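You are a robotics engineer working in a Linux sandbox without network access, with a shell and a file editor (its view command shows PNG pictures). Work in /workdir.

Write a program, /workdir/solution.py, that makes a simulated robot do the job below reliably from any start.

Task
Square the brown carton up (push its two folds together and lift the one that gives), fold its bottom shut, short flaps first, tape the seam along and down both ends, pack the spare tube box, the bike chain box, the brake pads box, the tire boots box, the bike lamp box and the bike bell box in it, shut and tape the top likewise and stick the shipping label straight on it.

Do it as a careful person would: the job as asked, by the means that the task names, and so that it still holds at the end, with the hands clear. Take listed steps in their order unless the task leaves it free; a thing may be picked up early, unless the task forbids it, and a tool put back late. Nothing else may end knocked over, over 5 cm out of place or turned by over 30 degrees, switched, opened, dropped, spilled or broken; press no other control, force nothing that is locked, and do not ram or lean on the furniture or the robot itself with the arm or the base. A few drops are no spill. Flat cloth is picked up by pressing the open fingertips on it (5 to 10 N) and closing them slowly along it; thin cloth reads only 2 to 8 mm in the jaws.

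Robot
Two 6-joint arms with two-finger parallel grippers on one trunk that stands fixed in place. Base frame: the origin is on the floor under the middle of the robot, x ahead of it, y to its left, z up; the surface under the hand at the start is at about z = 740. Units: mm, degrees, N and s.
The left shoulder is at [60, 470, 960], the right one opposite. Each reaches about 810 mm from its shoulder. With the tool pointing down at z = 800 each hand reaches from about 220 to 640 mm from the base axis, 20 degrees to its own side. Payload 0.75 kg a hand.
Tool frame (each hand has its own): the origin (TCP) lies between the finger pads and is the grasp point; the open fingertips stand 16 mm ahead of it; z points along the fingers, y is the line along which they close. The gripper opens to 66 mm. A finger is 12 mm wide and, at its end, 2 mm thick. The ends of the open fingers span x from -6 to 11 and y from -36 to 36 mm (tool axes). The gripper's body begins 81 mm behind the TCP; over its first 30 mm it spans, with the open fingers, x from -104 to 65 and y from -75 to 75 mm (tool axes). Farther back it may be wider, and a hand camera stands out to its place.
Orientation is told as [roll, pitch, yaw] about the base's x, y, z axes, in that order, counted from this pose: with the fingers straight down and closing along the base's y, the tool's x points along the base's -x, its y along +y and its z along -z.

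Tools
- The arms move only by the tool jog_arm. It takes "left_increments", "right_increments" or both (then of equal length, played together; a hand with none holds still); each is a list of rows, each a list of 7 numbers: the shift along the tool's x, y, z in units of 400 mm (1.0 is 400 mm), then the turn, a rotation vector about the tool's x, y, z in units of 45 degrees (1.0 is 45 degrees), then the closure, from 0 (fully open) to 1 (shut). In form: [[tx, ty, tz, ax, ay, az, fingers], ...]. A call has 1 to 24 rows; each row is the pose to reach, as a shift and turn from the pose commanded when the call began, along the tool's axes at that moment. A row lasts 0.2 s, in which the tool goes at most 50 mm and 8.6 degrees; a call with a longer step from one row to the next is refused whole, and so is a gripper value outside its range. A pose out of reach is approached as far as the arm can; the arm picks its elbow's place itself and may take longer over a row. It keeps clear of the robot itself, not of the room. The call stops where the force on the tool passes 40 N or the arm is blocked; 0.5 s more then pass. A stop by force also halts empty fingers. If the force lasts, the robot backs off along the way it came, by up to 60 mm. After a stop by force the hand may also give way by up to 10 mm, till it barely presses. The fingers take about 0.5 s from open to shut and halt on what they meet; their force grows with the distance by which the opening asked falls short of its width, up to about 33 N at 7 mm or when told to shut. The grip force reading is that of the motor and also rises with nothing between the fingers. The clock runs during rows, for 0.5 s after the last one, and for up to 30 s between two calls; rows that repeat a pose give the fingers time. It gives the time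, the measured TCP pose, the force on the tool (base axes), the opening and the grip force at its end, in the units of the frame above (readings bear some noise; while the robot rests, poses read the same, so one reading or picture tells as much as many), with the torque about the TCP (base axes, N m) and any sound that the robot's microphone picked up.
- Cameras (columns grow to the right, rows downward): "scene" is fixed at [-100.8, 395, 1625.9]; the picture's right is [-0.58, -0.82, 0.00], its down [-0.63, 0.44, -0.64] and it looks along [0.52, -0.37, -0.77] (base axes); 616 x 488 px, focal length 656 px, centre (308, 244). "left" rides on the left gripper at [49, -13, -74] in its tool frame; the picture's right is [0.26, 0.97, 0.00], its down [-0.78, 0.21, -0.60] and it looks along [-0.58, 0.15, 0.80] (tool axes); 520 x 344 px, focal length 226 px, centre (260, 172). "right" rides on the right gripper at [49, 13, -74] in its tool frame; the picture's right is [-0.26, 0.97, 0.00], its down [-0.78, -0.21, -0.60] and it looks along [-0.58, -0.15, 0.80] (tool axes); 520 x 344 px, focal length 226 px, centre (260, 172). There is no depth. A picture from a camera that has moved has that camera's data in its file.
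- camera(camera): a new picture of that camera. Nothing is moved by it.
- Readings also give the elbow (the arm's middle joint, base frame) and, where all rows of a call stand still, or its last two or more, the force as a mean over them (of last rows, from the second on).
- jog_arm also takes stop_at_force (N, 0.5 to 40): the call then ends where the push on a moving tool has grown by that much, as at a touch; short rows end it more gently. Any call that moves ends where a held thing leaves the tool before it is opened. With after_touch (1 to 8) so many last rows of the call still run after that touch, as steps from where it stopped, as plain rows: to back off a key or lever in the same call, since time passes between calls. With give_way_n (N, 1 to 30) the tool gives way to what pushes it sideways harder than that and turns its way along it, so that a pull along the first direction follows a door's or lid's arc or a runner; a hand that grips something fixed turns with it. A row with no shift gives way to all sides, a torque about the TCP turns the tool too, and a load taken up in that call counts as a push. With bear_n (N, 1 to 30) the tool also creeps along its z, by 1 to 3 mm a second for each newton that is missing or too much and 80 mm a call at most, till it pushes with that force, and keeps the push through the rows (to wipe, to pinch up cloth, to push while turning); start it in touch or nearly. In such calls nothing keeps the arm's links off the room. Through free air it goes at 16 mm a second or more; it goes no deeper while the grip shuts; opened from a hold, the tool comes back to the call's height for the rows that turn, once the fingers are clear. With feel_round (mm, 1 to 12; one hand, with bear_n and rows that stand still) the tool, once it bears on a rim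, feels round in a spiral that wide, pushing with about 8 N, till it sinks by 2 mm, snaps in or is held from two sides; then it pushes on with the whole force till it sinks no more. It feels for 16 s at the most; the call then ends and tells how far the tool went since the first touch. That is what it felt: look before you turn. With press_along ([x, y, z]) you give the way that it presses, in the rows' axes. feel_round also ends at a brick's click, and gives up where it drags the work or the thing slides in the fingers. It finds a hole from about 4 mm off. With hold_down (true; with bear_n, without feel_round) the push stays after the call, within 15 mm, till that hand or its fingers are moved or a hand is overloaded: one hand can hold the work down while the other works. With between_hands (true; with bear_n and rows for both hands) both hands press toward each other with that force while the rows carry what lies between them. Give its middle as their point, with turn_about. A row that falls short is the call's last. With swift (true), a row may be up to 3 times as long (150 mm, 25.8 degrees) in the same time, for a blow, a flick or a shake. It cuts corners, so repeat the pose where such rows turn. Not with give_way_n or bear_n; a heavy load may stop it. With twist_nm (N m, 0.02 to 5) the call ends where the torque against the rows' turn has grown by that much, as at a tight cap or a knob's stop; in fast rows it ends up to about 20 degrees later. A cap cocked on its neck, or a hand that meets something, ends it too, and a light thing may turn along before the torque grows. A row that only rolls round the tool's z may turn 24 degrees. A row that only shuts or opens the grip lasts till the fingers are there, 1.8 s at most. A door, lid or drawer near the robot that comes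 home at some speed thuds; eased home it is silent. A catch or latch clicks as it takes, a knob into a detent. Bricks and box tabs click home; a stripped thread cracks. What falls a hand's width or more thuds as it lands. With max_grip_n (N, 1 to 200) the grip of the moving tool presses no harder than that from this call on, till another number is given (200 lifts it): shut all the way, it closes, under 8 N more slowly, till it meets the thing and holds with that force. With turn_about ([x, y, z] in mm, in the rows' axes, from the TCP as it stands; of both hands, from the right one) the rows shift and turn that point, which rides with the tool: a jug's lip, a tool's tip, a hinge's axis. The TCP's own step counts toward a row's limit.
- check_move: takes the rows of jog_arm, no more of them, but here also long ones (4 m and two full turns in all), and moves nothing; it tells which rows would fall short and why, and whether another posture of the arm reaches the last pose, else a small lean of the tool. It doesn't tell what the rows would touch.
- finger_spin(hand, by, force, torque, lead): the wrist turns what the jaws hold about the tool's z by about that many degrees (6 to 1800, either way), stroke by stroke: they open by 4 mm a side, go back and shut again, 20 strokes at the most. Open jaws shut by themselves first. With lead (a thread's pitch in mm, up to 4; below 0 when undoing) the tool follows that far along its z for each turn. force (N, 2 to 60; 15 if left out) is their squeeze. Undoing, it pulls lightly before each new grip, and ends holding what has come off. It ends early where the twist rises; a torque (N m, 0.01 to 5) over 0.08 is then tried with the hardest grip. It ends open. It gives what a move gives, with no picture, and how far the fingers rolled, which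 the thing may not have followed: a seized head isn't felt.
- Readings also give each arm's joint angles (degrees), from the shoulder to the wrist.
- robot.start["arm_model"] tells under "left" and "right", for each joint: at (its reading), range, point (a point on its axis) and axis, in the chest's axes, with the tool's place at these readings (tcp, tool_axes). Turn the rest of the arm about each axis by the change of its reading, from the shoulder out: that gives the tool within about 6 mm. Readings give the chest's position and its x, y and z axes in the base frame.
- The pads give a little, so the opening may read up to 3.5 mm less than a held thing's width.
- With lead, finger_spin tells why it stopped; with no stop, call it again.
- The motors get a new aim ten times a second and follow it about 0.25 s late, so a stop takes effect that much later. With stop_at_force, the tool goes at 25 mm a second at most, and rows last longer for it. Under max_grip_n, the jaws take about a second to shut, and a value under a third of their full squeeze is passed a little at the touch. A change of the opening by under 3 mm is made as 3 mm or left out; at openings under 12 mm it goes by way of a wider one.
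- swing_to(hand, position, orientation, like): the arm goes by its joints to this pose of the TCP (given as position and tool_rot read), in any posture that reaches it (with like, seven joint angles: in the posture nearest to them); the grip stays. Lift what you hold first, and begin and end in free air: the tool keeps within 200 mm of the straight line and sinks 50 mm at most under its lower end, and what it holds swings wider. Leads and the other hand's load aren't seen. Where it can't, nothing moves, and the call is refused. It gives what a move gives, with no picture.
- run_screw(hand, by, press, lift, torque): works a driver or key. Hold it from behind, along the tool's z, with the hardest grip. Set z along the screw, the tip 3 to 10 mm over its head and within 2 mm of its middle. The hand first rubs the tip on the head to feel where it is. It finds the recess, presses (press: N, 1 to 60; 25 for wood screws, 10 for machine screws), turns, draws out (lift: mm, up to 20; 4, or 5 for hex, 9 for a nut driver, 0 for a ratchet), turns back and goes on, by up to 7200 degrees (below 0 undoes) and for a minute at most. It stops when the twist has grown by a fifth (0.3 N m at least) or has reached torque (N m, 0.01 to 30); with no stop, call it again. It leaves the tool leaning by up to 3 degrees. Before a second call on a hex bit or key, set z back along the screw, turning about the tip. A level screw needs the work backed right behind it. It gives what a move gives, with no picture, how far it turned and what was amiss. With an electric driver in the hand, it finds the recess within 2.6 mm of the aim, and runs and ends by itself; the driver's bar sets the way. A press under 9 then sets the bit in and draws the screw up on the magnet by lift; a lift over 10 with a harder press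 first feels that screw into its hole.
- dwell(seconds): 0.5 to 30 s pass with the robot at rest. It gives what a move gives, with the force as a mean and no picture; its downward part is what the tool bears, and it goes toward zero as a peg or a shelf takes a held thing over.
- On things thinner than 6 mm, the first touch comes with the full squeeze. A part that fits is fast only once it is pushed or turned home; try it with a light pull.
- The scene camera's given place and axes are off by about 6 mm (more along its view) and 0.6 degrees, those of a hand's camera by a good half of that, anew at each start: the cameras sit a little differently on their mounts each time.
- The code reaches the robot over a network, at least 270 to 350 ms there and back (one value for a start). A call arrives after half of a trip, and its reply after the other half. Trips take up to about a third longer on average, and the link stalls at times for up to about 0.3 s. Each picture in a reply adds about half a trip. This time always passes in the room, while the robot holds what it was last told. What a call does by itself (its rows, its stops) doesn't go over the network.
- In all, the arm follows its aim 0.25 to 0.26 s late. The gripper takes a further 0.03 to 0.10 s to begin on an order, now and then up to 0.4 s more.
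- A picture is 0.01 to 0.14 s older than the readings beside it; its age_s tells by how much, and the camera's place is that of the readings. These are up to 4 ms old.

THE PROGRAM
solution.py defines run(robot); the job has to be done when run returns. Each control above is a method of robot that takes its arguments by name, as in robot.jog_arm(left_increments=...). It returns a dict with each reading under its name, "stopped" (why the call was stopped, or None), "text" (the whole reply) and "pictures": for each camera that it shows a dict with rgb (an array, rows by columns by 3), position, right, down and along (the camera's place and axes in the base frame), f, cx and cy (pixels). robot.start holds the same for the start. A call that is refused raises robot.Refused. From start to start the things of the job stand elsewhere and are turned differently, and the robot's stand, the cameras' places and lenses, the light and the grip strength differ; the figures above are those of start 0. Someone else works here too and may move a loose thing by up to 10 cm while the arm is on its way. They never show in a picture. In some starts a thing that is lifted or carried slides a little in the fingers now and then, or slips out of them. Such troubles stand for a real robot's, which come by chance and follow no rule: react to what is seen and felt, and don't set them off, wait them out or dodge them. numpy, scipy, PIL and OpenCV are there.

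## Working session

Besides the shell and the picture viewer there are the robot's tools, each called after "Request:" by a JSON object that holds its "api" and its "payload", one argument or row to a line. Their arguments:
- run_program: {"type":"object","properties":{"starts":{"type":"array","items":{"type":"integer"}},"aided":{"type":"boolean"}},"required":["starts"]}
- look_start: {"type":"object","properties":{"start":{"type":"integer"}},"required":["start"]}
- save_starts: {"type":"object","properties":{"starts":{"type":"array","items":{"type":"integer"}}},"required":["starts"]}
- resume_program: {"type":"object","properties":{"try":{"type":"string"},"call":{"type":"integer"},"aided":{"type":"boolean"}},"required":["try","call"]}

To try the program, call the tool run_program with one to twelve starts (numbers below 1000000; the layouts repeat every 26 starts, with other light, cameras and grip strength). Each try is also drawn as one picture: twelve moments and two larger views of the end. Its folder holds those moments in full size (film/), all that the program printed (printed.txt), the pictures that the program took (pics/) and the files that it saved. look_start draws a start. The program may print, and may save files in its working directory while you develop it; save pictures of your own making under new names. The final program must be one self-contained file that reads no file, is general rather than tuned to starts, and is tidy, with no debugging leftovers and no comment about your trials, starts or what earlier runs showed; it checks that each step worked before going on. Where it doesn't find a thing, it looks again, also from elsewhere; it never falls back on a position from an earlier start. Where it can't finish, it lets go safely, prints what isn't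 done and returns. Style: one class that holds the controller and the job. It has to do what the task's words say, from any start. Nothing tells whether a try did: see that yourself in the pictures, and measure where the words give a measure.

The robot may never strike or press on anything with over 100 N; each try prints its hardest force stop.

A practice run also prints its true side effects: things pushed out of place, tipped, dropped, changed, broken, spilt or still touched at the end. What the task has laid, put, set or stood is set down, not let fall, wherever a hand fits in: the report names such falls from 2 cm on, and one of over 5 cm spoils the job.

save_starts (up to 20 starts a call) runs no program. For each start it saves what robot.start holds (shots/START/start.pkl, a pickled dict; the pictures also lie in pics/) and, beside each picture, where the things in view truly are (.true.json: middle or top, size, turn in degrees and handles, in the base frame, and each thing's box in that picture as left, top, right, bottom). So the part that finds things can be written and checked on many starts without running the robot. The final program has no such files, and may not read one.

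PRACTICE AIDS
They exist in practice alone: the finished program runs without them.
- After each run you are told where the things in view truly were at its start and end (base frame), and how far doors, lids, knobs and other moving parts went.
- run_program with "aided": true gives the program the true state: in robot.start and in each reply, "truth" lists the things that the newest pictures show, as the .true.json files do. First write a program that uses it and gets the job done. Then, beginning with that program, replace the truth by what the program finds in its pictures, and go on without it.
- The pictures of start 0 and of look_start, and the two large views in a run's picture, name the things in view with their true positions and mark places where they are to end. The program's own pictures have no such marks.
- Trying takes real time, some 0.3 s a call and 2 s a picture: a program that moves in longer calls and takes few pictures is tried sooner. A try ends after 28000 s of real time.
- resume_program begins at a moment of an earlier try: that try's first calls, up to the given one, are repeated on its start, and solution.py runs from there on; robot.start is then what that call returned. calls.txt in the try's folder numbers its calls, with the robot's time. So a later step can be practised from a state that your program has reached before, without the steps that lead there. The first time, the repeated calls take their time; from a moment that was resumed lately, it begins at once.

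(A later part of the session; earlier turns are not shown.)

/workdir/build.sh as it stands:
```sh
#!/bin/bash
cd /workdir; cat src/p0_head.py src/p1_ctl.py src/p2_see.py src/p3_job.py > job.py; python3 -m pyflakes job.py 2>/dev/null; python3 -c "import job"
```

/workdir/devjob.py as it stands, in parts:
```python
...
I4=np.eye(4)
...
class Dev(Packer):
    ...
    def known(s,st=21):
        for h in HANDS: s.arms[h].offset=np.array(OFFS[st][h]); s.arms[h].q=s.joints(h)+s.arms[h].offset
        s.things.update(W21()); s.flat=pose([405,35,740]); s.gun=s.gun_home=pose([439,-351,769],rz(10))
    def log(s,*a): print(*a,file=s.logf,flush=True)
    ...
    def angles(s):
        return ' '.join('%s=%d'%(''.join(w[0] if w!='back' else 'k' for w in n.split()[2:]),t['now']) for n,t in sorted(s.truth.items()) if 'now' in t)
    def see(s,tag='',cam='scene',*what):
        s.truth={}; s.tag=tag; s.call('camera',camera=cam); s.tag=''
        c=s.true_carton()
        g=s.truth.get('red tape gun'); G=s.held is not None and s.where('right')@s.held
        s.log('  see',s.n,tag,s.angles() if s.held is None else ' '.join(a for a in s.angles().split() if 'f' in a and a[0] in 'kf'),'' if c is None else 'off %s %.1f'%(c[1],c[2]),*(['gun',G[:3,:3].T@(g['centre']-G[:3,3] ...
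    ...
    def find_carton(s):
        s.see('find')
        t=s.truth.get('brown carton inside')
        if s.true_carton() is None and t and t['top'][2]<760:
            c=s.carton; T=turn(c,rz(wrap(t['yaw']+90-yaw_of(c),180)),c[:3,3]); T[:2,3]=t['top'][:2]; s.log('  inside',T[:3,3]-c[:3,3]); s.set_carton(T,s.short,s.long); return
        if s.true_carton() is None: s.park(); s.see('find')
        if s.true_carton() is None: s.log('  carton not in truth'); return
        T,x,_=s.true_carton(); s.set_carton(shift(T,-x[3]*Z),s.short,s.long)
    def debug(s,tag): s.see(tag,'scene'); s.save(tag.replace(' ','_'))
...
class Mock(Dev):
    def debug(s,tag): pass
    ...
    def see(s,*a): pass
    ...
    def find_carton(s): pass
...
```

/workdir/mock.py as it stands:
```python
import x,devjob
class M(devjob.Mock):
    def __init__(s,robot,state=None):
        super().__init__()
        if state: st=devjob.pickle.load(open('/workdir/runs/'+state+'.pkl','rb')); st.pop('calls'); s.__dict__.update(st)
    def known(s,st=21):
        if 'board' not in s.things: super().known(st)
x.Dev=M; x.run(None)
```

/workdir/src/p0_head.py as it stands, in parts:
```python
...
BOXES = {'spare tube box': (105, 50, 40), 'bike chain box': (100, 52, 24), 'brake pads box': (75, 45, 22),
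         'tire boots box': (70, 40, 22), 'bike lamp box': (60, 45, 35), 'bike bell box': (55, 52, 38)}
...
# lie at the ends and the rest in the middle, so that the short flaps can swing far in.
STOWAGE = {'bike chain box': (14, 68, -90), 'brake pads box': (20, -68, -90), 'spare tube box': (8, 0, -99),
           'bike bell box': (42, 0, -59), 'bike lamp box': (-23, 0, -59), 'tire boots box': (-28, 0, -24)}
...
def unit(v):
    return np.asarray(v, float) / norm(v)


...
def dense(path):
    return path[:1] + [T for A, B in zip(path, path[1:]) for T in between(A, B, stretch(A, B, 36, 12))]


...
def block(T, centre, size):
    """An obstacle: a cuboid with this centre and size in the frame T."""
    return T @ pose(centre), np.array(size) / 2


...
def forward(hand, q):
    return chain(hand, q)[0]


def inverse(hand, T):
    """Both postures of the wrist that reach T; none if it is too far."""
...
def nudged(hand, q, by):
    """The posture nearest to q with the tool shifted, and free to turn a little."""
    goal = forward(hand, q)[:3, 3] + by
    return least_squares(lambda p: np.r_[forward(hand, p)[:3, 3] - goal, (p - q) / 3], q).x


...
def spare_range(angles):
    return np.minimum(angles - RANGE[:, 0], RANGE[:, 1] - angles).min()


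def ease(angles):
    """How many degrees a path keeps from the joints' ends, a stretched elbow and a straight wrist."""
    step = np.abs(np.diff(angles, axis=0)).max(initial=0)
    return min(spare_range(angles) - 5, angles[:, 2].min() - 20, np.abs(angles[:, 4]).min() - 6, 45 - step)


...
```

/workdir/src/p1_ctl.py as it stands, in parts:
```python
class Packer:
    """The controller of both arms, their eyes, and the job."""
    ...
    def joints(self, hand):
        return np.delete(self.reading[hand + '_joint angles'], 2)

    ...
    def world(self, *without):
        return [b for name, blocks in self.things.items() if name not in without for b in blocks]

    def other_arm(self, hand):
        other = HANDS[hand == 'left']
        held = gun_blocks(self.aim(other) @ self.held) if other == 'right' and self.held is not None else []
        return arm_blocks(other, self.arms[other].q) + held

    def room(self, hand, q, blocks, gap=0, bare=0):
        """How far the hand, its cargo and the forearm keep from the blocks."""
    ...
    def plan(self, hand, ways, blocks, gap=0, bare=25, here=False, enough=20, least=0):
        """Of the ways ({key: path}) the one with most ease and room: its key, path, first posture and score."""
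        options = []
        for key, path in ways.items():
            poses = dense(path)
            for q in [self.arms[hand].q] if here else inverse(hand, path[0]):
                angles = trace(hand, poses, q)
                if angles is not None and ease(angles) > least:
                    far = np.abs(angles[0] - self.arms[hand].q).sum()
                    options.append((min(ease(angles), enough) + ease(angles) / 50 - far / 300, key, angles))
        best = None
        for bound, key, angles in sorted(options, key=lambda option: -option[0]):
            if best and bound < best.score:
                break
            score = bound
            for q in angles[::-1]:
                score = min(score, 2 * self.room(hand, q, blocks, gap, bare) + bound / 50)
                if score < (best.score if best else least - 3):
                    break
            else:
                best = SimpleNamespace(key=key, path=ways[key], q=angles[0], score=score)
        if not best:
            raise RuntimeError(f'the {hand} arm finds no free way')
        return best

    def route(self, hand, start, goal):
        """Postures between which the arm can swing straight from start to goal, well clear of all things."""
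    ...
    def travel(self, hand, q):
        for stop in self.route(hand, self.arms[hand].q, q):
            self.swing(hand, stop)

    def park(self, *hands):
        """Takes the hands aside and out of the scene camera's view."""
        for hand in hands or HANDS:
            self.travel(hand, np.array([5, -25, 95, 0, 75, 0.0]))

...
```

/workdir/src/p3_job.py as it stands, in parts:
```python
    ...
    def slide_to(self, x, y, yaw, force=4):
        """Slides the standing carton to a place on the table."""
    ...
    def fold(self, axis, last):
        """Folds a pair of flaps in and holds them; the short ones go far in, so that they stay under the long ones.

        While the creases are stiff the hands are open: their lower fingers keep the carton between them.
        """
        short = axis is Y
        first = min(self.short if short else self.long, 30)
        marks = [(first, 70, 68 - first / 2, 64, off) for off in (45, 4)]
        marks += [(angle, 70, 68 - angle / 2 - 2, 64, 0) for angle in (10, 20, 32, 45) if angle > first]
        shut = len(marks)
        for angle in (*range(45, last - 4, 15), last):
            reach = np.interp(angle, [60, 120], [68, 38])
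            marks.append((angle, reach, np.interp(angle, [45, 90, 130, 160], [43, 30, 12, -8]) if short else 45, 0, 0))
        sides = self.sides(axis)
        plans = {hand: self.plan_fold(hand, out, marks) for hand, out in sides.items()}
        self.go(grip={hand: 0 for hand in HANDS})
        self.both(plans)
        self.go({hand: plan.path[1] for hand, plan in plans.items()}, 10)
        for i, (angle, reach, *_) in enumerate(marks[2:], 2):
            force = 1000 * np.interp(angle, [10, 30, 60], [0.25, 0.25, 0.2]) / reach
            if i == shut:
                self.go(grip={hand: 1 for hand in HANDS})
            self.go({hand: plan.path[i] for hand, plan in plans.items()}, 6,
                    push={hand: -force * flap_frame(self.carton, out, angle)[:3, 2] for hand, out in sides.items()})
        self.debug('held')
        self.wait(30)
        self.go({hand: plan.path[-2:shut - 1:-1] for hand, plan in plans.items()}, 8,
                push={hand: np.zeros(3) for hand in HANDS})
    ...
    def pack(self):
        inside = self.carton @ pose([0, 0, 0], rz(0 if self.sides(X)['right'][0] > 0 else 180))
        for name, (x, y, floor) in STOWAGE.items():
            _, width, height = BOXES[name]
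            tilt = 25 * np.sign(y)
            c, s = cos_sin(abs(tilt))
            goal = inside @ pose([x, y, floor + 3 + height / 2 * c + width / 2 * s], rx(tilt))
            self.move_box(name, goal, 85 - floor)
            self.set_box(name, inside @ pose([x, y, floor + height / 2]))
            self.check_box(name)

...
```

View /workdir/v/a.png

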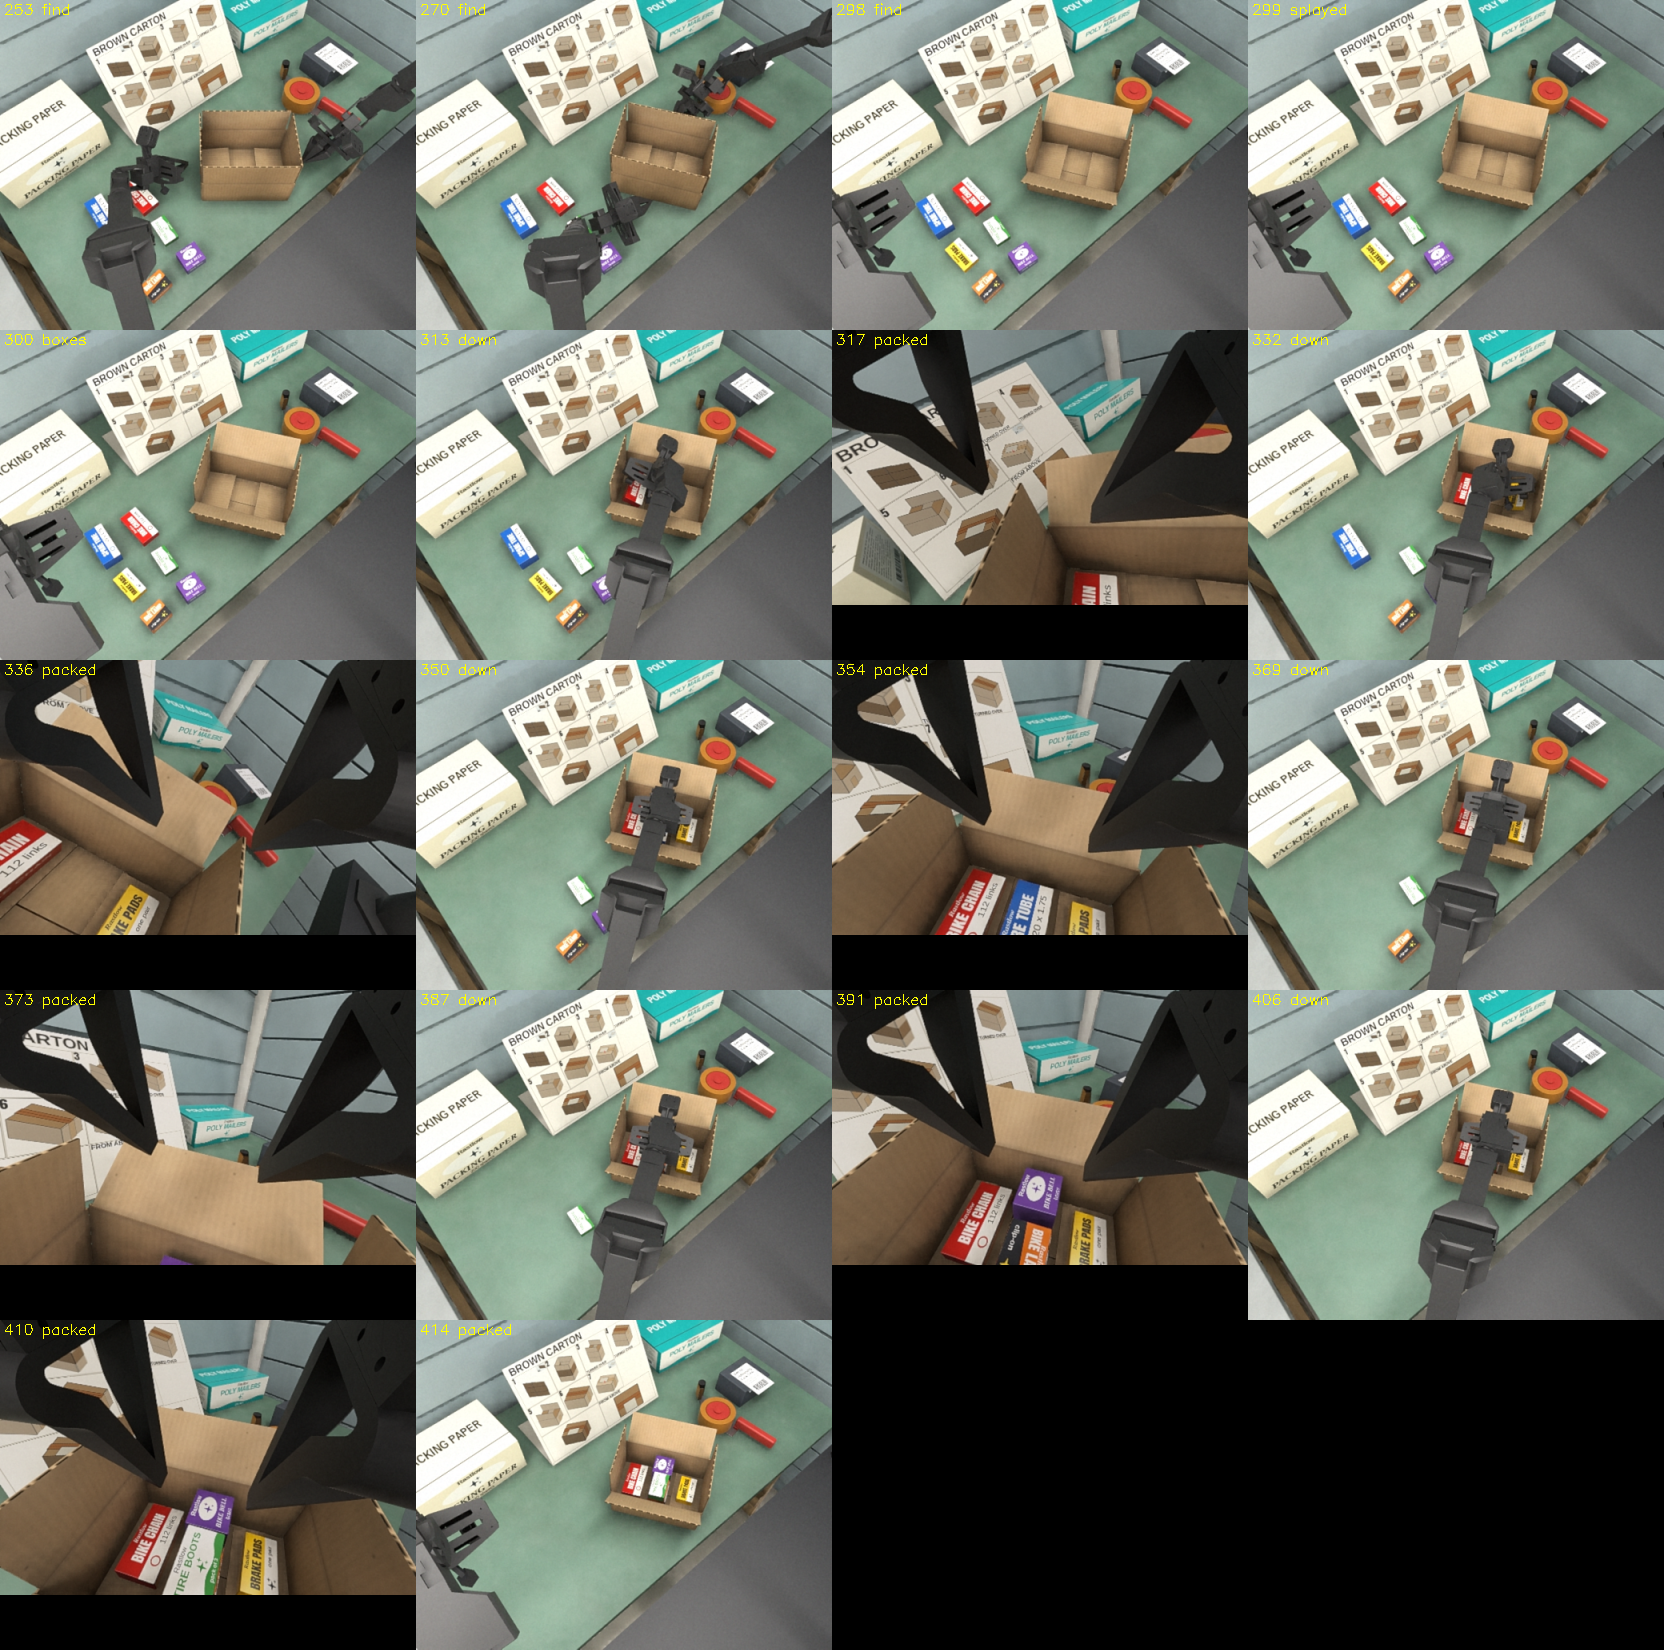

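```bash
cd /workdir
python3 - <<'E'
p='src/p3_job.py'; s=open(p).read()
s=s.replace('''        marks = [(first, 70, 68 - first / 2, 64, off) for off in (45, 4)]
        marks += [(angle, 70, 68 - angle / 2 - 2, 64, 0) for angle in (10, 20, 32, 45) if angle > first]
''','''        marks = [(angle, 70 + min(angle, 0) / 5, np.interp(angle, [-50, 0, 45], [82, 68, 44]), 64, off)
                 for angle, off in ((first, 45), (first, 4), *((a, 0) for a in (-30, -10, 10, 20, 32, 45) if a > first))]
''')
s=s.replace("np.interp(angle, [10, 30, 60], [0.25, 0.25, 0.2])","np.interp(angle, [-30, 10, 30, 60], [0.1, 0.25, 0.25, 0.2])")
s=s.replace("floor + 3 + height / 2 * c","floor + 1.5 + height / 2 * c")
open(p,'w').write(s)
p='src/p0_head.py'; s=open(p).read()
s=s.replace("(14, 68, -90), 'brake pads box': (20, -68, -90)","(14, 66, -96), 'brake pads box': (20, -64, -96)")
open(p,'w').write(s)
E
cat > x.py <<'E'
from devjob import *
def run(robot):
    d=Dev(robot,'062_start21/packed'); s=d; d.verbose=0
    for n in BOXES: d.things.pop(n)
    d.slide_to(400,-13,0,8); d.debug('yaw0')
    d.verbose=1; d.fold(Y,148); d.park(); d.see('','scene','box'); d.find_carton(); d.debug('short'); d.verbose=0
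    d.slide_to(400,-90,53,8); d.debug('slid')
    d.verbose=1; d.fold(X,90); d.park(); d.find_carton(); d.debug('long')
E
./build.sh; python3 mock.py
```

```text
  plan l (60, 1) 0 ease 2 42 table 0 [  22   63   57 -103  -70   84]
  plan r (45, 1) 10 ease 17 5 platform 0 [ 49  24 142 -27 -46 -26]
  plan l (45, -1) 5 ease 7 8 platform 6 [  22   58   62 -115  -71  -81]
  plan l (60, 1) 1 ease 2 42 table 0 [ 22  63  57  76  70 -95]
  plan r (60, 1) 15 ease 20 8 platform 0 [ 43  31 141 -36 -63 -17]
  plan l (45, -1) 6 ease 7 17 table 0 [22 58 62 64 71 98]
  plan l (-90, -1) 2 ease 10 1 table 0 [ 30  53 107 -72 -84  18]
  plan l (60, 1) 1 ease 2 42 table 0 [ 22  63  57  76  70 -95]
  plan r (75, 1) 19 ease 19 10 platform 0 [ 39  40 139 -41 -78 -10]
  plan l (-75, -1) 15 ease 16 16 table 0 [ 27  46 108 -79 -73  14]
  plan l (45, -1) 6 ease 7 17 table 0 [22 58 62 64 71 98]
  plan l (-90, -1) 2 ease 11 1 table 0 [ 34  52 110 -68 -83  15]
  plan r (-75, -1) 4 ease 5 3 gun 0 [ 20  45 112 -64 -68  30]
  plan l (60, 1) 20 ease 22 42 table 0 [ 23  42 104 -70 -52  54]
  plan r (30, 1) 20 ease 25 15 gun 7 [ 31  22 131 -80 -40 -16]Traceback (most recent call last):
  File "/workdir/mock.py", line 8, in <module>
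    x.Dev=M; x.run(None)
             ~~~~~^^^^^^
  File "/workdir/x.py", line 5, in run
    d.slide_to(400,-13,0,8); d.debug('yaw0')
    ~~~~~~~~~~^^^^^^^^^^^^^
  File "/workdir/job.py", line 653, in slide_to
    self.carry(*self.plan_slide(shift(turn(now, rz(angle), now[:3, 3]), by)), force)
    ~~~~~~~~~~^^^^^^^^^^^^^^^^^^^^^^^^^^^^^^^^^^^^^^^^^^^^^^^^^^^^^^^^^^^^^^^^^^^^^^
  File "/workdir/job.py", line 621, in carry
    self.both(plans)
    ~~~~~~~~~^^^^^^^
  File "/workdir/job.py", line 582, in both
    self.travel(first, plans[first].q)
    ~~~~~~~~~~~^^^^^^^^^^^^^^^^^^^^^^^
  File "/workdir/job.py", line 556, in travel
    for stop in self.route(hand, self.arms[hand].q, q):
                ~~~~~~~~~~^^^^^^^^^^^^^^^^^^^^^^^^^^^^
  File "/workdir/job.py", line 553, in route
    raise RuntimeError(f'the {hand} arm finds no way through the air')
RuntimeError: the left arm finds no way through the air
```

```bash
cd /workdir && cat > t3.py <<'E'
from devjob import *
import devjob
d=Mock(); st=pickle.load(open('/workdir/runs/062_start21/packed.pkl','rb')); st.pop('calls'); d.__dict__.update(st)
for n in BOXES: d.things.pop(n)
q=np.array([23,42,104,-70,-52,54.]); print(d.arms['left'].q)
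def rep(q):
    return sorted((round(d.room('left',q,B)),n) for n,B in list(d.things.items())+[('o',d.other_arm('left'))])[:3]
print(forward('left',q),rep(q),rep(d.arms['left'].q))
back=-forward('left',q)[:3,2]
for by in (90*Z,70*back,50*(back+Z)):
    p=nudged('left',q,by); print(p,[rep(x)[0] for x in np.linspace(q,p,5)])
E
python3 t3.py
```

```text
[  5. -25.  95.   0.  75.   0.]
[[ -0.4   0.9   0.2 486.6]
 [  0.2   0.4  -0.9 128.3]
 [ -0.9  -0.3  -0.4 822.5]
 [  0.    0.    0.    1. ]] [(10, 'long flaps'), (26, 'walls'), (31, 'short flaps')] [(390, 'platform'), (485, 'table'), (535, 'long flaps')]
[ 21.9  32.2 106.1 -70.9 -56.7  54. ] [(10, 'long flaps'), (19, 'long flaps'), (26, 'long flaps'), (26, 'long flaps'), (26, 'long flaps')]
[ 15.4  34.1 114.8 -73.5 -56.4  54. ] [(10, 'long flaps'), (27, 'long flaps'), (44, 'long flaps'), (54, 'long flaps'), (61, 'long flaps')]
[ 17.   30.7 113.  -73.2 -58.3  54. ] [(10, 'long flaps'), (28, 'long flaps'), (38, 'walls'), (42, 'long flaps'), (44, 'long flaps')]
```

```bash
cd /workdir && cat >> t3.py <<'E'
d.arms['left'].grip=1
t=time.time(); print(d.route('left',d.arms['left'].q,q),time.time()-t)
E
python3 t3.py | tail -5; cat > t4.py <<'E'
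import x,devjob,job,numpy as np
old=job.Packer.route
def route(s,h,a,b):
    try: return old(s,h,a,b)
    except RuntimeError:
        for q in (a,b): print(q,sorted((round(s.room(h,q,B)),n) for n,B in list(s.things.items())+[('o',s.other_arm(h))])[:3])
        raise
job.Packer.route=route
import mock
E
python3 t4.py 2>&1 | grep -v plan | head
```

```text
 [  0.    0.    0.    1. ]] [(10, 'long flaps'), (26, 'walls'), (31, 'short flaps')] [(390, 'platform'), (485, 'table'), (535, 'long flaps')]
[ 21.9  32.2 106.1 -70.9 -56.7  54. ] [(10, 'long flaps'), (19, 'long flaps'), (26, 'long flaps'), (26, 'long flaps'), (26, 'long flaps')]
[ 15.4  34.1 114.8 -73.5 -56.4  54. ] [(10, 'long flaps'), (27, 'long flaps'), (44, 'long flaps'), (54, 'long flaps'), (61, 'long flaps')]
[ 17.   30.7 113.  -73.2 -58.3  54. ] [(10, 'long flaps'), (28, 'long flaps'), (38, 'walls'), (42, 'long flaps'), (44, 'long flaps')]
[array([ 23.,  42., 104., -70., -52.,  54.])] 0.018274545669555664
[ 53.8  50.3 122.8 -23.6 -83.6   2.8] [(1, 'table'), (12, 'platform'), (27, 'long flaps')]
[ 23.7  42.9 104.6 -70.3 -52.8  54.5] [(30, 'walls'), (40, 'short flaps'), (42, 'table')]
Traceback (most recent call last):
  File "/workdir/t4.py", line 9, in <module>
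    import mock
  File "/workdir/mock.py", line 8, in <module>
    x.Dev=M; x.run(None)
             ~~~~~^^^^^^
  File "/workdir/x.py", line 5, in run
    d.slide_to(400,-13,0,8); d.debug('yaw0')
```

```bash
cd /workdir && python3 - <<'E'
p='src/p0_head.py'; s=open(p).read()
s=s.replace("return min(spare_range(angles) - 5, angles[:, 2].min() - 20, np.abs(angles[:, 4]).min() - 6, 45 - step)",
"return min(2 * spare_range(angles) - 4, angles[:, 2].min() - 18, np.abs(angles[:, 4]).min() - 5, 45 - step)")
open(p,'w').write(s)
p='src/p1_ctl.py'; s=open(p).read()
s=s.replace('''                if angles is not None and ease(angles) > least:
                    far = np.abs(angles[0] - self.arms[hand].q).sum()
                    options.append((min(ease(angles), enough) + ease(angles) / 50 - far / 300, key, angles))''','''                spare = least if angles is None else ease(angles - arm.offset)
                if spare > least:
                    options.append((min(spare, enough) + spare / 50 - np.abs(angles[0] - arm.q).sum() / 300, key, angles))''')
s=s.replace('''        options = []
        for key, path in ways.items():
            poses = dense(path)
            for q in [self.arms[hand].q] if here else inverse(hand, path[0]):''','''        arm, options = self.arms[hand], []
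        for key, path in ways.items():
            poses = dense(path)
            for q in [arm.q] if here else inverse(hand, path[0]):''')
s=s.replace("score = min(score, 2 * self.room(hand, q, blocks, gap, bare) + bound / 50)","score = min(score, 1.5 * self.room(hand, q, blocks, gap, bare) + bound / 50)")
open(p,'w').write(s)
E
./build.sh; python3 mock.py
```

```text
  plan l (60, 1) 8 ease 9 42 table 0 [  22   63   57 -103  -70   84]
  plan r (45, 1) 7 ease 18 5 platform 0 [ 49  24 142 -27 -46 -26]
  plan l (0, -1) 20 ease 31 22 long flaps 14 [ 17  25 118  90  62 -50]
  plan r (0, 1) 19 ease 32 22 long flaps 14 [ 13  24 119  87  64 -51]
#14 l[400 136 804]e[0 0 0]F[1 -1 0] r[400 -162 804]e[0 0 0]F[-1 -1 0]
#24 l[400 122 881]e[0 0 0]F[1 -1 0] r[400 -148 881]e[0 0 0]F[-1 -1 0]
#25 l[400 108 881]e[0 0 0]F[1 -1 0] r[400 -134 881]e[0 0 0]F[-1 -1 0]
#26 l[400 99 880]e[0 0 0]F[1 -1 0] r[400 -125 880]e[0 0 0]F[-1 -1 0]
#27 l[400 88 876]e[0 0 0]F[1 -1 0] r[400 -114 876]e[0 0 0]F[-1 -1 0]
#28 l[400 78 869]e[0 0 0]F[1 -1 0] r[400 -104 869]e[0 0 0]F[-1 -1 0]
#29 l[400 78 869]e[0 0 0]F[1 -1 0] r[400 -104 869]e[0 0 0]F[-1 -1 0]
#30 l[400 57 890]e[0 0 0]F[1 -1 0] r[400 -83 890]e[0 0 0]F[-1 -1 0]
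#31 l[400 46 876]e[0 0 0]F[1 -1 0] r[400 -72 876]e[0 0 0]F[-1 -1 0]
#32 l[400 46 858]e[0 0 0]F[1 -1 0] r[400 -72 858]e[0 0 0]F[-1 -1 0]
#33 l[400 50 843]e[0 0 0]F[1 -1 0] r[400 -76 843]e[0 0 0]F[-1 -1 0]
#34 l[400 59 831]e[0 0 0]F[1 -1 0] r[400 -85 831]e[0 0 0]F[-1 -1 0]
#35 l[400 69 824]e[0 0 0]F[1 -1 0] r[400 -95 824]e[0 0 0]F[-1 -1 0]
#36 l[400 74 816]e[0 0 0]F[1 -1 0] r[400 -100 816]e[0 0 0]F[-1 -1 0]
#37 l[400 81 810]e[0 0 0]F[1 -1 0] r[400 -107 810]e[0 0 0]F[-1 -1 0]
#39 l[400 57 890]e[0 0 0]F[1 -1 0] r[400 -83 890]e[0 0 0]F[-1 -1 0]
#40 l[400 104 941]e[0 0 0]F[1 -1 0] r[400 -130 941]e[0 0 0]F[-1 -1 0]
  plan l (-60, -1) 16 ease 21 11 platform 8 [  21   55   74 -119  -91   23]
  plan r (-30, -1) 15 ease 16 14 gun 4 [ 31  23 129 -51 -30  76]
  plan l (32, 1) 14 ease 15 11 table 0 [ 25  60  74 -80 -70 -50]
  plan r (24, 1) 18 ease 28 13 table 0 [ 11  42 146 114  85 -94]
#55 l[281 0 804]e[0 0 0]F[1 -1 0] r[519 -180 804]e[0 0 0]F[-1 -1 0]
#66 l[482 19 846]e[0 0 0]F[1 -1 0] r[318 -199 847]e[0 0 0]F[-1 -1 0]
#67 l[475 10 866]e[0 0 0]F[1 -1 0] r[325 -190 866]e[0 0 0]F[-1 -1 0]
#68 l[465 -3 880]e[0 0 0]F[1 -1 0] r[335 -176 880]e[0 0 0]F[-1 -1 0]
#69 l[453 -19 885]e[0 0 0]F[1 -1 0] r[347 -160 885]e[0 0 0]F[-1 -1 0]
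#70 l[448 -27 884]e[0 0 0]F[1 -1 0] r[353 -153 884]e[0 0 0]F[-1 -1 0]
#71 l[441 -35 881]e[0 0 0]F[1 -1 0] r[359 -144 881]e[0 0 0]F[-1 -1 0]
#72 l[435 -44 874]e[0 0 0]F[1 -1 0] r[365 -136 874]e[0 0 0]F[-1 -1 0]
#73 l[435 -44 874]e[0 0 0]F[1 -1 0] r[365 -136 874]e[0 0 0]F[-1 -1 0]
#74 l[422 -61 895]e[0 0 0]F[1 -1 0] r[378 -119 895]e[0 0 0]F[-1 -1 0]
#75 l[415 -70 882]e[0 0 0]F[1 -1 0] r[385 -110 881]e[0 0 0]F[-1 -1 0]
#76 l[415 -71 864]e[0 0 0]F[1 -1 0] r[385 -109 864]e[0 0 0]F[-1 -1 0]
#77 l[417 -67 849]e[0 0 0]F[1 -1 0] r[383 -113 848]e[0 0 0]F[-1 -1 0]
#79 l[422 -61 895]e[0 0 0]F[1 -1 0] r[378 -119 895]e[0 0 0]F[-1 -1 0]
#80 l[418 -5 937]e[0 0 0]F[1 -1 0] r[374 -172 940]e[0 0 0]F[-1 -1 0]
```

Request:
{"api": "resume_program", "payload": {
  "try": "runs/062_start21",
  "call": 414,
  "aided": true
}}

```text
start 21: the program crashed; ended at 899 s after 12 calls; force stops 0; side effects: brake pads box was let fall 4 cm into its place; picture: runs/063_start21/film.png
truly, at the start (base frame, mm): brown carton middle [405.0, 35.0, 742.0], turned -90.0 degrees; spare tube box middle [535.0, 345.0, 760.0], turned -4.0 degrees; brown carton inside top [360.0, 35.0, 823.0], turned -90.0 degrees; bike chain box middle [525.0, 240.0, 752.0], turned 3.0 degrees; brake pads box middle [410.0, 350.0, 751.0], turned 5.0 degrees; tire boots box middle [405.0, 245.0, 751.0], turned -6.0 degrees; bike lamp box middle [305.0, 345.0, 757.0], turned -86.0 degrees; bike bell box middle [305.0, 240.0, 759.0], turned -95.0 degrees; shipping label middle [490.0, -500.0, 815.0], turned -90.0 degrees; brown carton back bottom flap middle [314.0, -125.0, 751.0], turned to 0.0 degrees (shut 90.0, open 0.0); brown carton back wall middle [405.0, -125.0, 751.0], turned to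 178.0 degrees (shut 90.0, open 0.0); brown carton front bottom flap middle [314.0, 35.0, 742.0], turned to 0.0 degrees (shut 90.0, open 0.0); brown carton left bottom flap middle [318.0, 70.0, 748.0], turned to 0.0 degrees (shut 90.0, open 0.0); brown carton back top flap middle [496.0, -125.0, 751.0], turned to 0.0 degrees (shut 90.0, open 0.0); brown carton left wall middle [405.0, 70.0, 748.0], turned to 2.0 degrees (shut 90.0, open 0.0); brown carton front top flap middle [496.0, 35.0, 742.0], turned to 0.0 degrees (shut 90.0, open 0.0)
truly, at the end (base frame, mm): brown carton middle [449.0, -91.0, 792.0], turned -145.0 degrees; spare tube box middle [405.0, -30.0, 764.0], turned -55.0 degrees; bike chain box middle [469.0, 6.0, 760.0], turned -56.0 degrees; tire boots box middle [386.0, -1.0, 830.0], turned -55.0 degrees; bike lamp box middle [390.0, -5.0, 802.0], turned 125.0 degrees; bike bell box middle [428.0, -57.0, 803.0], turned -55.0 degrees; shipping label middle [490.0, -500.0, 815.0], turned -90.0 degrees; brown carton left wall middle [498.0, 42.0, 792.0], turned to 88.7 degrees (shut 90.0, open 0.0); brown carton right top flap middle [305.0, -91.0, 880.0], turned to -0.0 degrees (shut 90.0, open 0.0); brown carton right wall middle [305.0, -90.0, 792.0], turned to 88.7 degrees (shut 90.0, open 0.0); brown carton left top flap middle [498.0, 42.0, 880.0], turned to -0.0 degrees (shut 90.0, open 0.0); brown carton left bottom flap middle [465.0, 18.0, 746.0], turned to 90.5 degrees (shut 90.0, open 0.0); brown carton right bottom flap middle [338.0, -67.0, 750.0], turned to 95.8 degrees (shut 90.0, open 0.0); brown carton back wall middle [354.0, 42.0, 792.0], turned to 91.3 degrees (shut 90.0, open 0.0); brown carton back bottom flap middle [377.0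, 9.0, 742.0], turned to 90.4 degrees (shut 90.0, open 0.0); brown carton front bottom flap middle [426.0, -57.0, 742.0], turned to 90.4 degrees (shut 90.0, open 0.0)
truly, parts that move: brown carton back bottom flap turns from 90 (shut) to 0 (open) degrees: 0 at the start, 0 to 90.6 on the way, 90.4 at the end; brown carton back wall turns from 90 (shut) to 0 (open) degrees: 178 at the start, 91.3 to 178 on the way, 91.3 at the end; brown carton front bottom flap turns from 90 (shut) to 0 (open) degrees: 0 at the start, 0 to 90.5 on the way, 90.4 at the end; brown carton left bottom flap turns from 90 (shut) to 0 (open) degrees: 0 at the start, 0 to 96.4 on the way, 90.5 at the end; brown carton back top flap turns from 90 (shut) to 0 (open) degrees: 0 at the start, -79 to 0.8 on the way, -46.1 at the end; brown carton left wall turns from 90 (shut) to 0 (open) degrees: 2 at the start, 2 to 88.7 on the way, 88.7 at the end; brown carton front top flap turns from 90 (shut) to 0 (open) degrees: 0 at the start, -77.5 to 1.2 on the way, -45.2 at the end; brown carton right wall turns from 90 (shut) to 0 (open) degrees: 88.7 at the start, 88.7 to 88.7 on the way, 88.7 at the end
Traceback (most recent call last):
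  File "/workdir/job.py", line 469, in swing
    reply = self.call('swing_to', hand=hand, position=T[:3, 3].tolist(), orientation=angles.tolist(),
  File "/workdir/devjob.py", line 32, in call
    try: r=super().call(name,**k)
           ~~~~~~~~~~~~^^^^^^^^^^
  File "/workdir/job.py", line 356, in call
    reply = getattr(self.robot, name)(**arguments)
Refused: it found no way there; nothing moved

The above exception was the direct cause of the following exception:

Traceback (most recent call last):
  File "/workdir/x.py", line 5, in run
    d.slide_to(400,-13,0,8); d.debug('yaw0')
    ~~~~~~~~~~^^^^^^^^^^^^^
  File "/workdir/job.py", line 653, in slide_to
    self.carry(*self.plan_slide(shift(turn(now, rz(angle), now[:3, 3]), by)), force)
    ~~~~~~~~~~^^^^^^^^^^^^^^^^^^^^^^^^^^^^^^^^^^^^^^^^^^^^^^^^^^^^^^^^^^^^^^^^^^^^^^
  File "/workdir/job.py", line 621, in carry
    self.both(plans)
    ~~~~~~~~~^^^^^^^
  File "/workdir/job.py", line 583, in both
    self.travel(second, plans[second].q)
    ~~~~~~~~~~~^^^^^^^^^^^^^^^^^^^^^^^^^
  File "/workdir/job.py", line 557, in travel
    self.swing(hand, stop)
    ~~~~~~~~~~^^^^^^^^^^^^
  File "/workdir/job.py", line 473, in swing
    raise RuntimeError(f'the {hand} arm cannot swing on') from refusal
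RuntimeError: the right arm cannot swing on
```

```bash
cd /workdir && W=330 ./last.sh 4 0.8 150,50,550,370 | grep -v "^  plan"
```

```text
runs/063_start21
resumed 062_start21/packed
  refused swing_to it found no way there; nothing moved
  refused swing_to it found no way there; nothing moved
  refused swing_to it found no way there; nothing moved
  File "/workdir/x.py", line 5, in run
    d.slide_to(400,-13,0,8); d.debug('yaw0')
    ~~~~~~~~~~^^^^^^^^^^^^^
  File "/workdir/job.py", line 653, in slide_to
    self.carry(*self.plan_slide(shift(turn(now, rz(angle), now[:3, 3]), by)), force)
```

View /workdir/v/a.png

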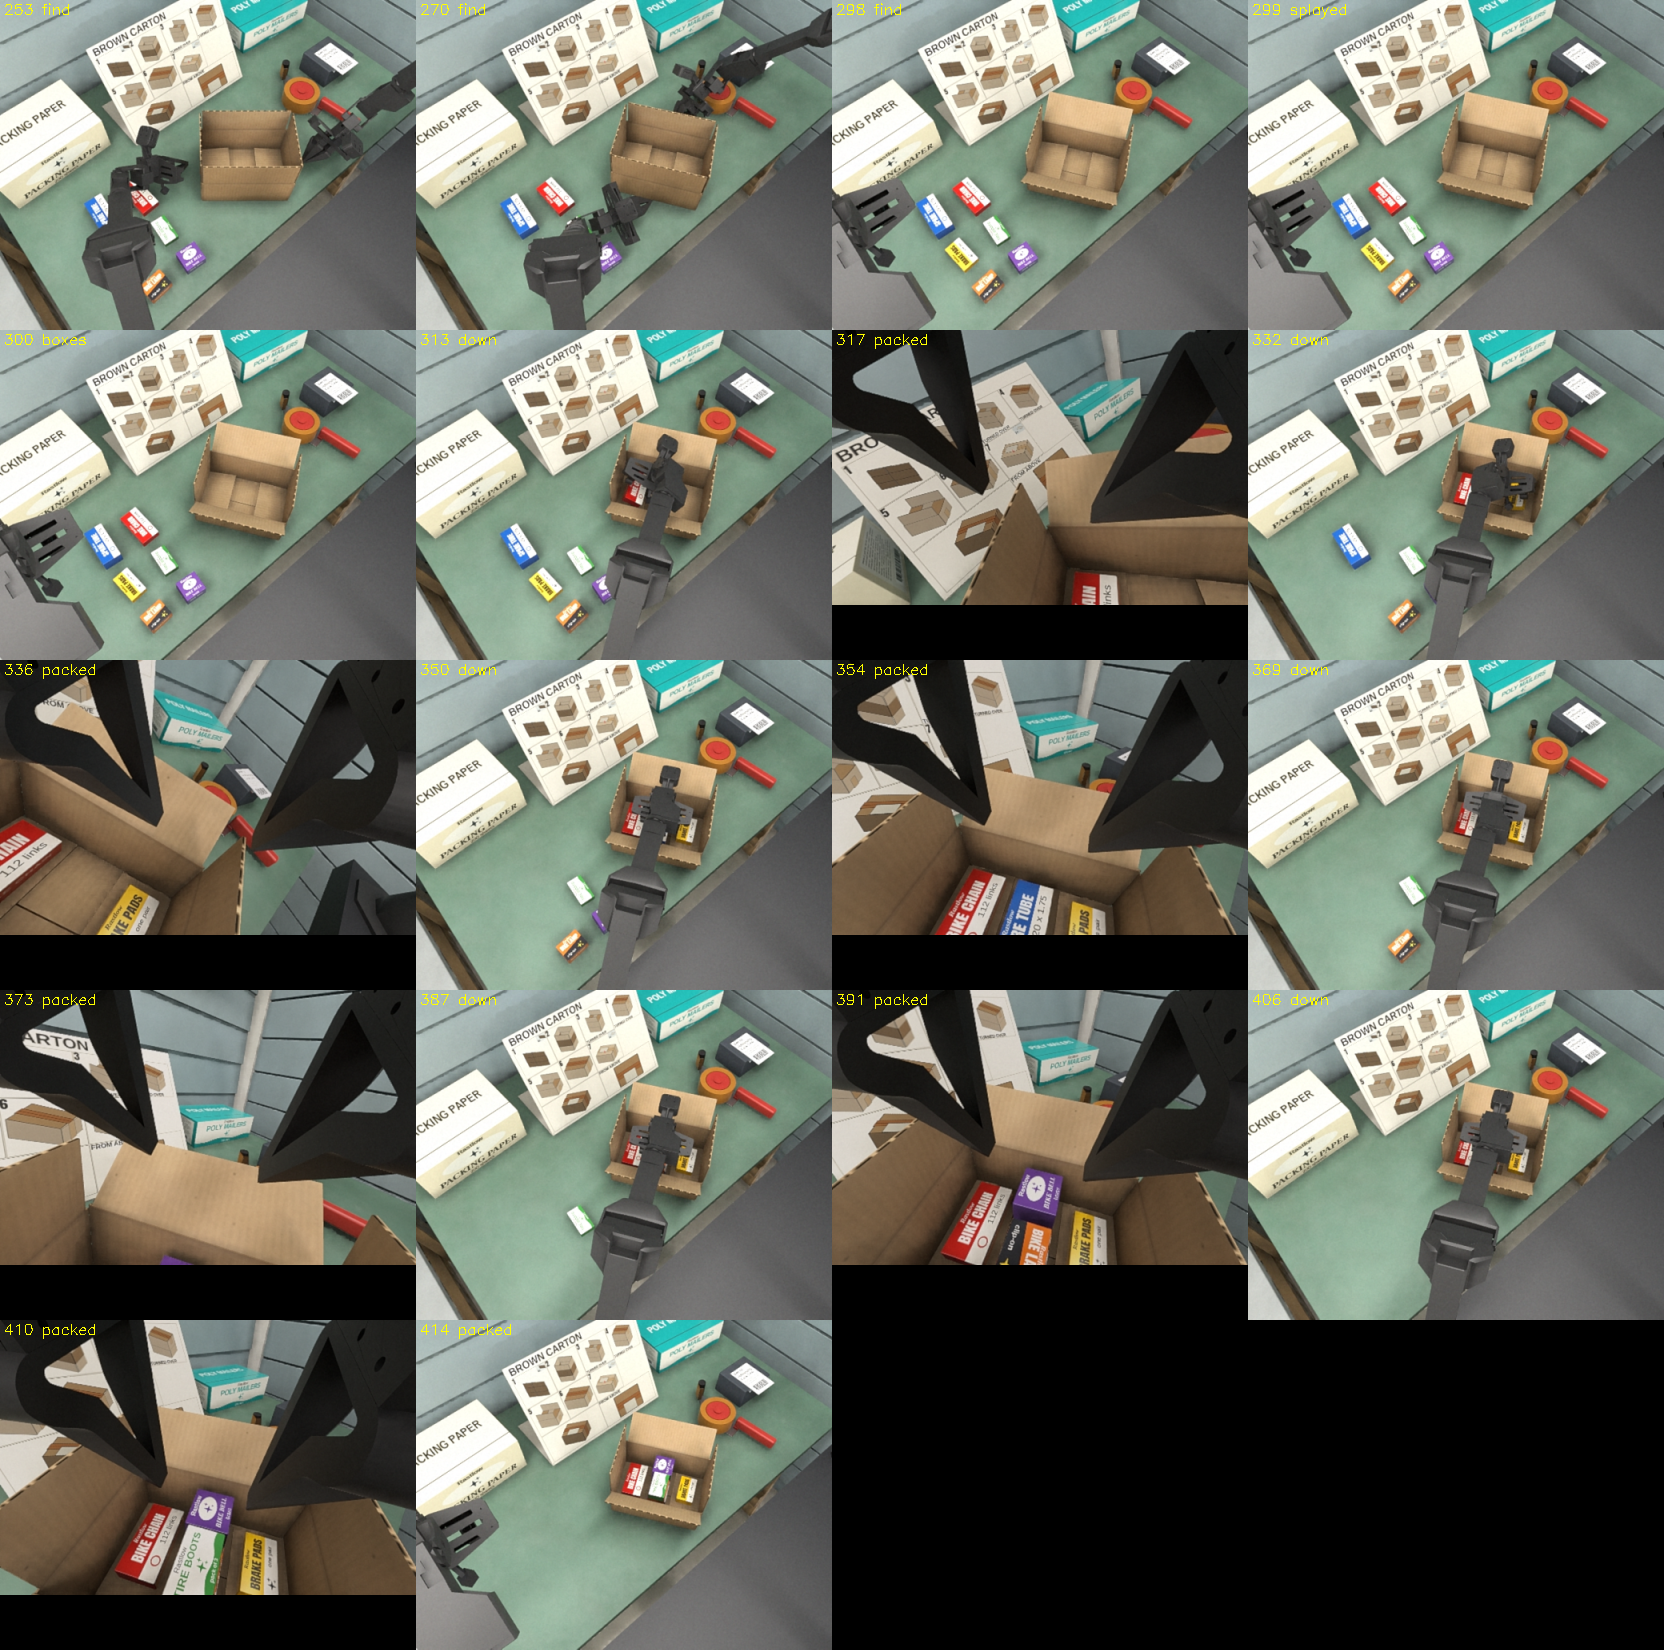

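```bash
cd /workdir && cp x.py x_top.py && cat > x.py <<'E'
from devjob import *
def run(robot):
    d=Dev(robot); d.known(); d.verbose=0; d.park()
    rng=np.random.default_rng(1); out=[]; P=[block(I4,[0,0,735],[350,1200,200])]
    for h in ('right','left'):
        n=0
        while n<14:
            q=np.array([rng.uniform(25,70),rng.uniform(0,30),rng.uniform(110,150),rng.uniform(-90,90),rng.uniform(-80,80),rng.uniform(-120,120)])
            T=forward(h,q)
            if T[2,2]>-0.2 or abs(q[4])<20 or not 40<d.room(h,q,P)<110 or d.room(h,q,d.world('platform'))<40: continue
            n+=1
            try: d.travel(h,q)
            except RuntimeError as e: d.log('fail',e); continue
            S=d.arms[h].sent
            for v in (-Z,-X,unit(-X-Z),unit(-X-0.4*Z)):
                rows=[[*map(float,S[:3,:3].T@v*6*k/400),0,0,0,0] for k in range(1,25)]
                r=robot.check_move(**{h+'_increments':rows})
                out.append((h,d.joints(h),S,v,{k:x for k,x in r.items() if k!='pictures'}))
        d.park(h)
    pickle.dump(out,open('/workdir/body.pkl','wb'))
E
```

```text
(no output)
```

Request:
{"api": "run_program", "payload": {
  "starts": [21]
}}

```text
start 21: the program ran to its end; ended at 168 s after 179 calls; force stops 0; side effects: none; picture: runs/064_start21/film.png
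truly, at the start (base frame, mm): brown carton middle [405.0, 35.0, 742.0], turned -90.0 degrees; spare tube box middle [535.0, 345.0, 760.0], turned -4.0 degrees; brown carton inside top [360.0, 35.0, 823.0], turned -90.0 degrees; bike chain box middle [525.0, 240.0, 752.0], turned 3.0 degrees; brake pads box middle [410.0, 350.0, 751.0], turned 5.0 degrees; tire boots box middle [405.0, 245.0, 751.0], turned -6.0 degrees; bike lamp box middle [305.0, 345.0, 757.0], turned -86.0 degrees; bike bell box middle [305.0, 240.0, 759.0], turned -95.0 degrees; shipping label middle [490.0, -500.0, 815.0], turned -90.0 degrees; brown carton back bottom flap middle [314.0, -125.0, 751.0], turned to 0.0 degrees (shut 90.0, open 0.0); brown carton back wall middle [405.0, -125.0, 751.0], turned to 178.0 degrees (shut 90.0, open 0.0); brown carton front bottom flap middle [314.0, 35.0, 742.0], turned to 0.0 degrees (shut 90.0, open 0.0); brown carton left bottom flap middle [318.0, 70.0, 748.0], turned to 0.0 degrees (shut 90.0, open 0.0); brown carton back top flap middle [496.0, -125.0, 751.0], turned to 0.0 degrees (shut 90.0, open 0.0); brown carton left wall middle [405.0, 70.0, 748.0], turned to 2.0 degrees (shut 90.0, open 0.0); brown carton front top flap middle [496.0, 35.0, 742.0], turned to 0.0 degrees (shut 90.0, open 0.0)
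truly, at the end (base frame, mm): brown carton middle [405.0, 35.0, 742.0], turned -90.0 degrees; spare tube box middle [535.0, 345.0, 760.0], turned -4.0 degrees; brown carton inside top [360.0, 35.0, 823.0], turned -90.0 degrees; bike chain box middle [525.0, 240.0, 752.0], turned 3.0 degrees; brake pads box middle [410.0, 350.0, 751.0], turned 5.0 degrees; tire boots box middle [405.0, 245.0, 751.0], turned -6.0 degrees; bike lamp box middle [305.0, 345.0, 757.0], turned -86.0 degrees; bike bell box middle [305.0, 240.0, 759.0], turned -95.0 degrees; shipping label middle [490.0, -500.0, 815.0], turned -90.0 degrees; label feeder middle [516.0, -500.0, 777.0], turned -90.0 degrees; red tape gun middle [439.0, -351.0, 769.0], turned 10.0 degrees
truly, parts that move: brown carton back bottom flap turns from 90 (shut) to 0 (open) degrees: 0 at the start, 0 to 0 on the way, 0 at the end; brown carton back wall turns from 90 (shut) to 0 (open) degrees: 178 at the start, 178 to 178 on the way, 178 at the end; brown carton front bottom flap turns from 90 (shut) to 0 (open) degrees: 0 at the start, 0 to 0 on the way, 0 at the end; brown carton left bottom flap turns from 90 (shut) to 0 (open) degrees: 0 at the start, 0 to 0 on the way, 0 at the end; brown carton back top flap turns from 90 (shut) to 0 (open) degrees: 0 at the start, 0 to 0 on the way, 0 at the end; brown carton left wall turns from 90 (shut) to 0 (open) degrees: 2 at the start, 2 to 2 on the way, 2 at the end; brown carton front top flap turns from 90 (shut) to 0 (open) degrees: 0 at the start, 0 to 0 on the way, 0 at the end; brown carton left top flap turns from 90 (shut) to 0 (open) degrees: 0 at the start, 0 to 0 on the way, 0 at the end
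```

```bash
cd /workdir && cat $(ls -d runs/*_* | sort | tail -1)/log.txt | head; python3 -c "
import pickle
o=pickle.load(open('body.pkl','rb'))
for x in o[:5]: print(x[0],x[1],x[3].round(1),x[4]['text'][:500])
"
```

```text
right [ 63.7  12.7 131.5 -89.4  40.9  13.6] [-0. -0. -1.] every row is in reach
right [ 63.7  12.7 131.5 -89.4  40.9  13.6] [-1. -0. -0.] every row is in reach
right [ 63.7  12.7 131.5 -89.4  40.9  13.6] [-0.7 -0.  -0.7] right hand would fall short: row 11, 12, 13, 14, 15, 16, 17, 18, 19, 20, 21, 22, 23, 24 (row 11: the arm would meet the robot's body; short by 4.0 mm and 0.0 degrees; no clear posture reaches the last pose from here)
right [ 63.7  12.7 131.5 -89.4  40.9  13.6] [-0.9 -0.  -0.4] right hand would fall short: row 13, 14, 15, 16, 17, 18, 19, 20, 21, 22, 23, 24 (row 13: the arm would meet the robot's body; short by 5.0 mm and 0.0 degrees; no clear posture reaches the last pose from here)
right [ 57.6   5.7 125.5 -92.8 -37.7 -15.7] [-0. -0. -1.] right hand would fall short: row 17, 18, 19, 20, 21, 22, 23, 24 (row 17: the arm would meet the robot's body; short by 3.0 mm and 0.0 degrees; no clear posture reaches the last pose from here; it does with the tool turned by [-10.0, 4.0, 10.0] degrees about the base axes)
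```

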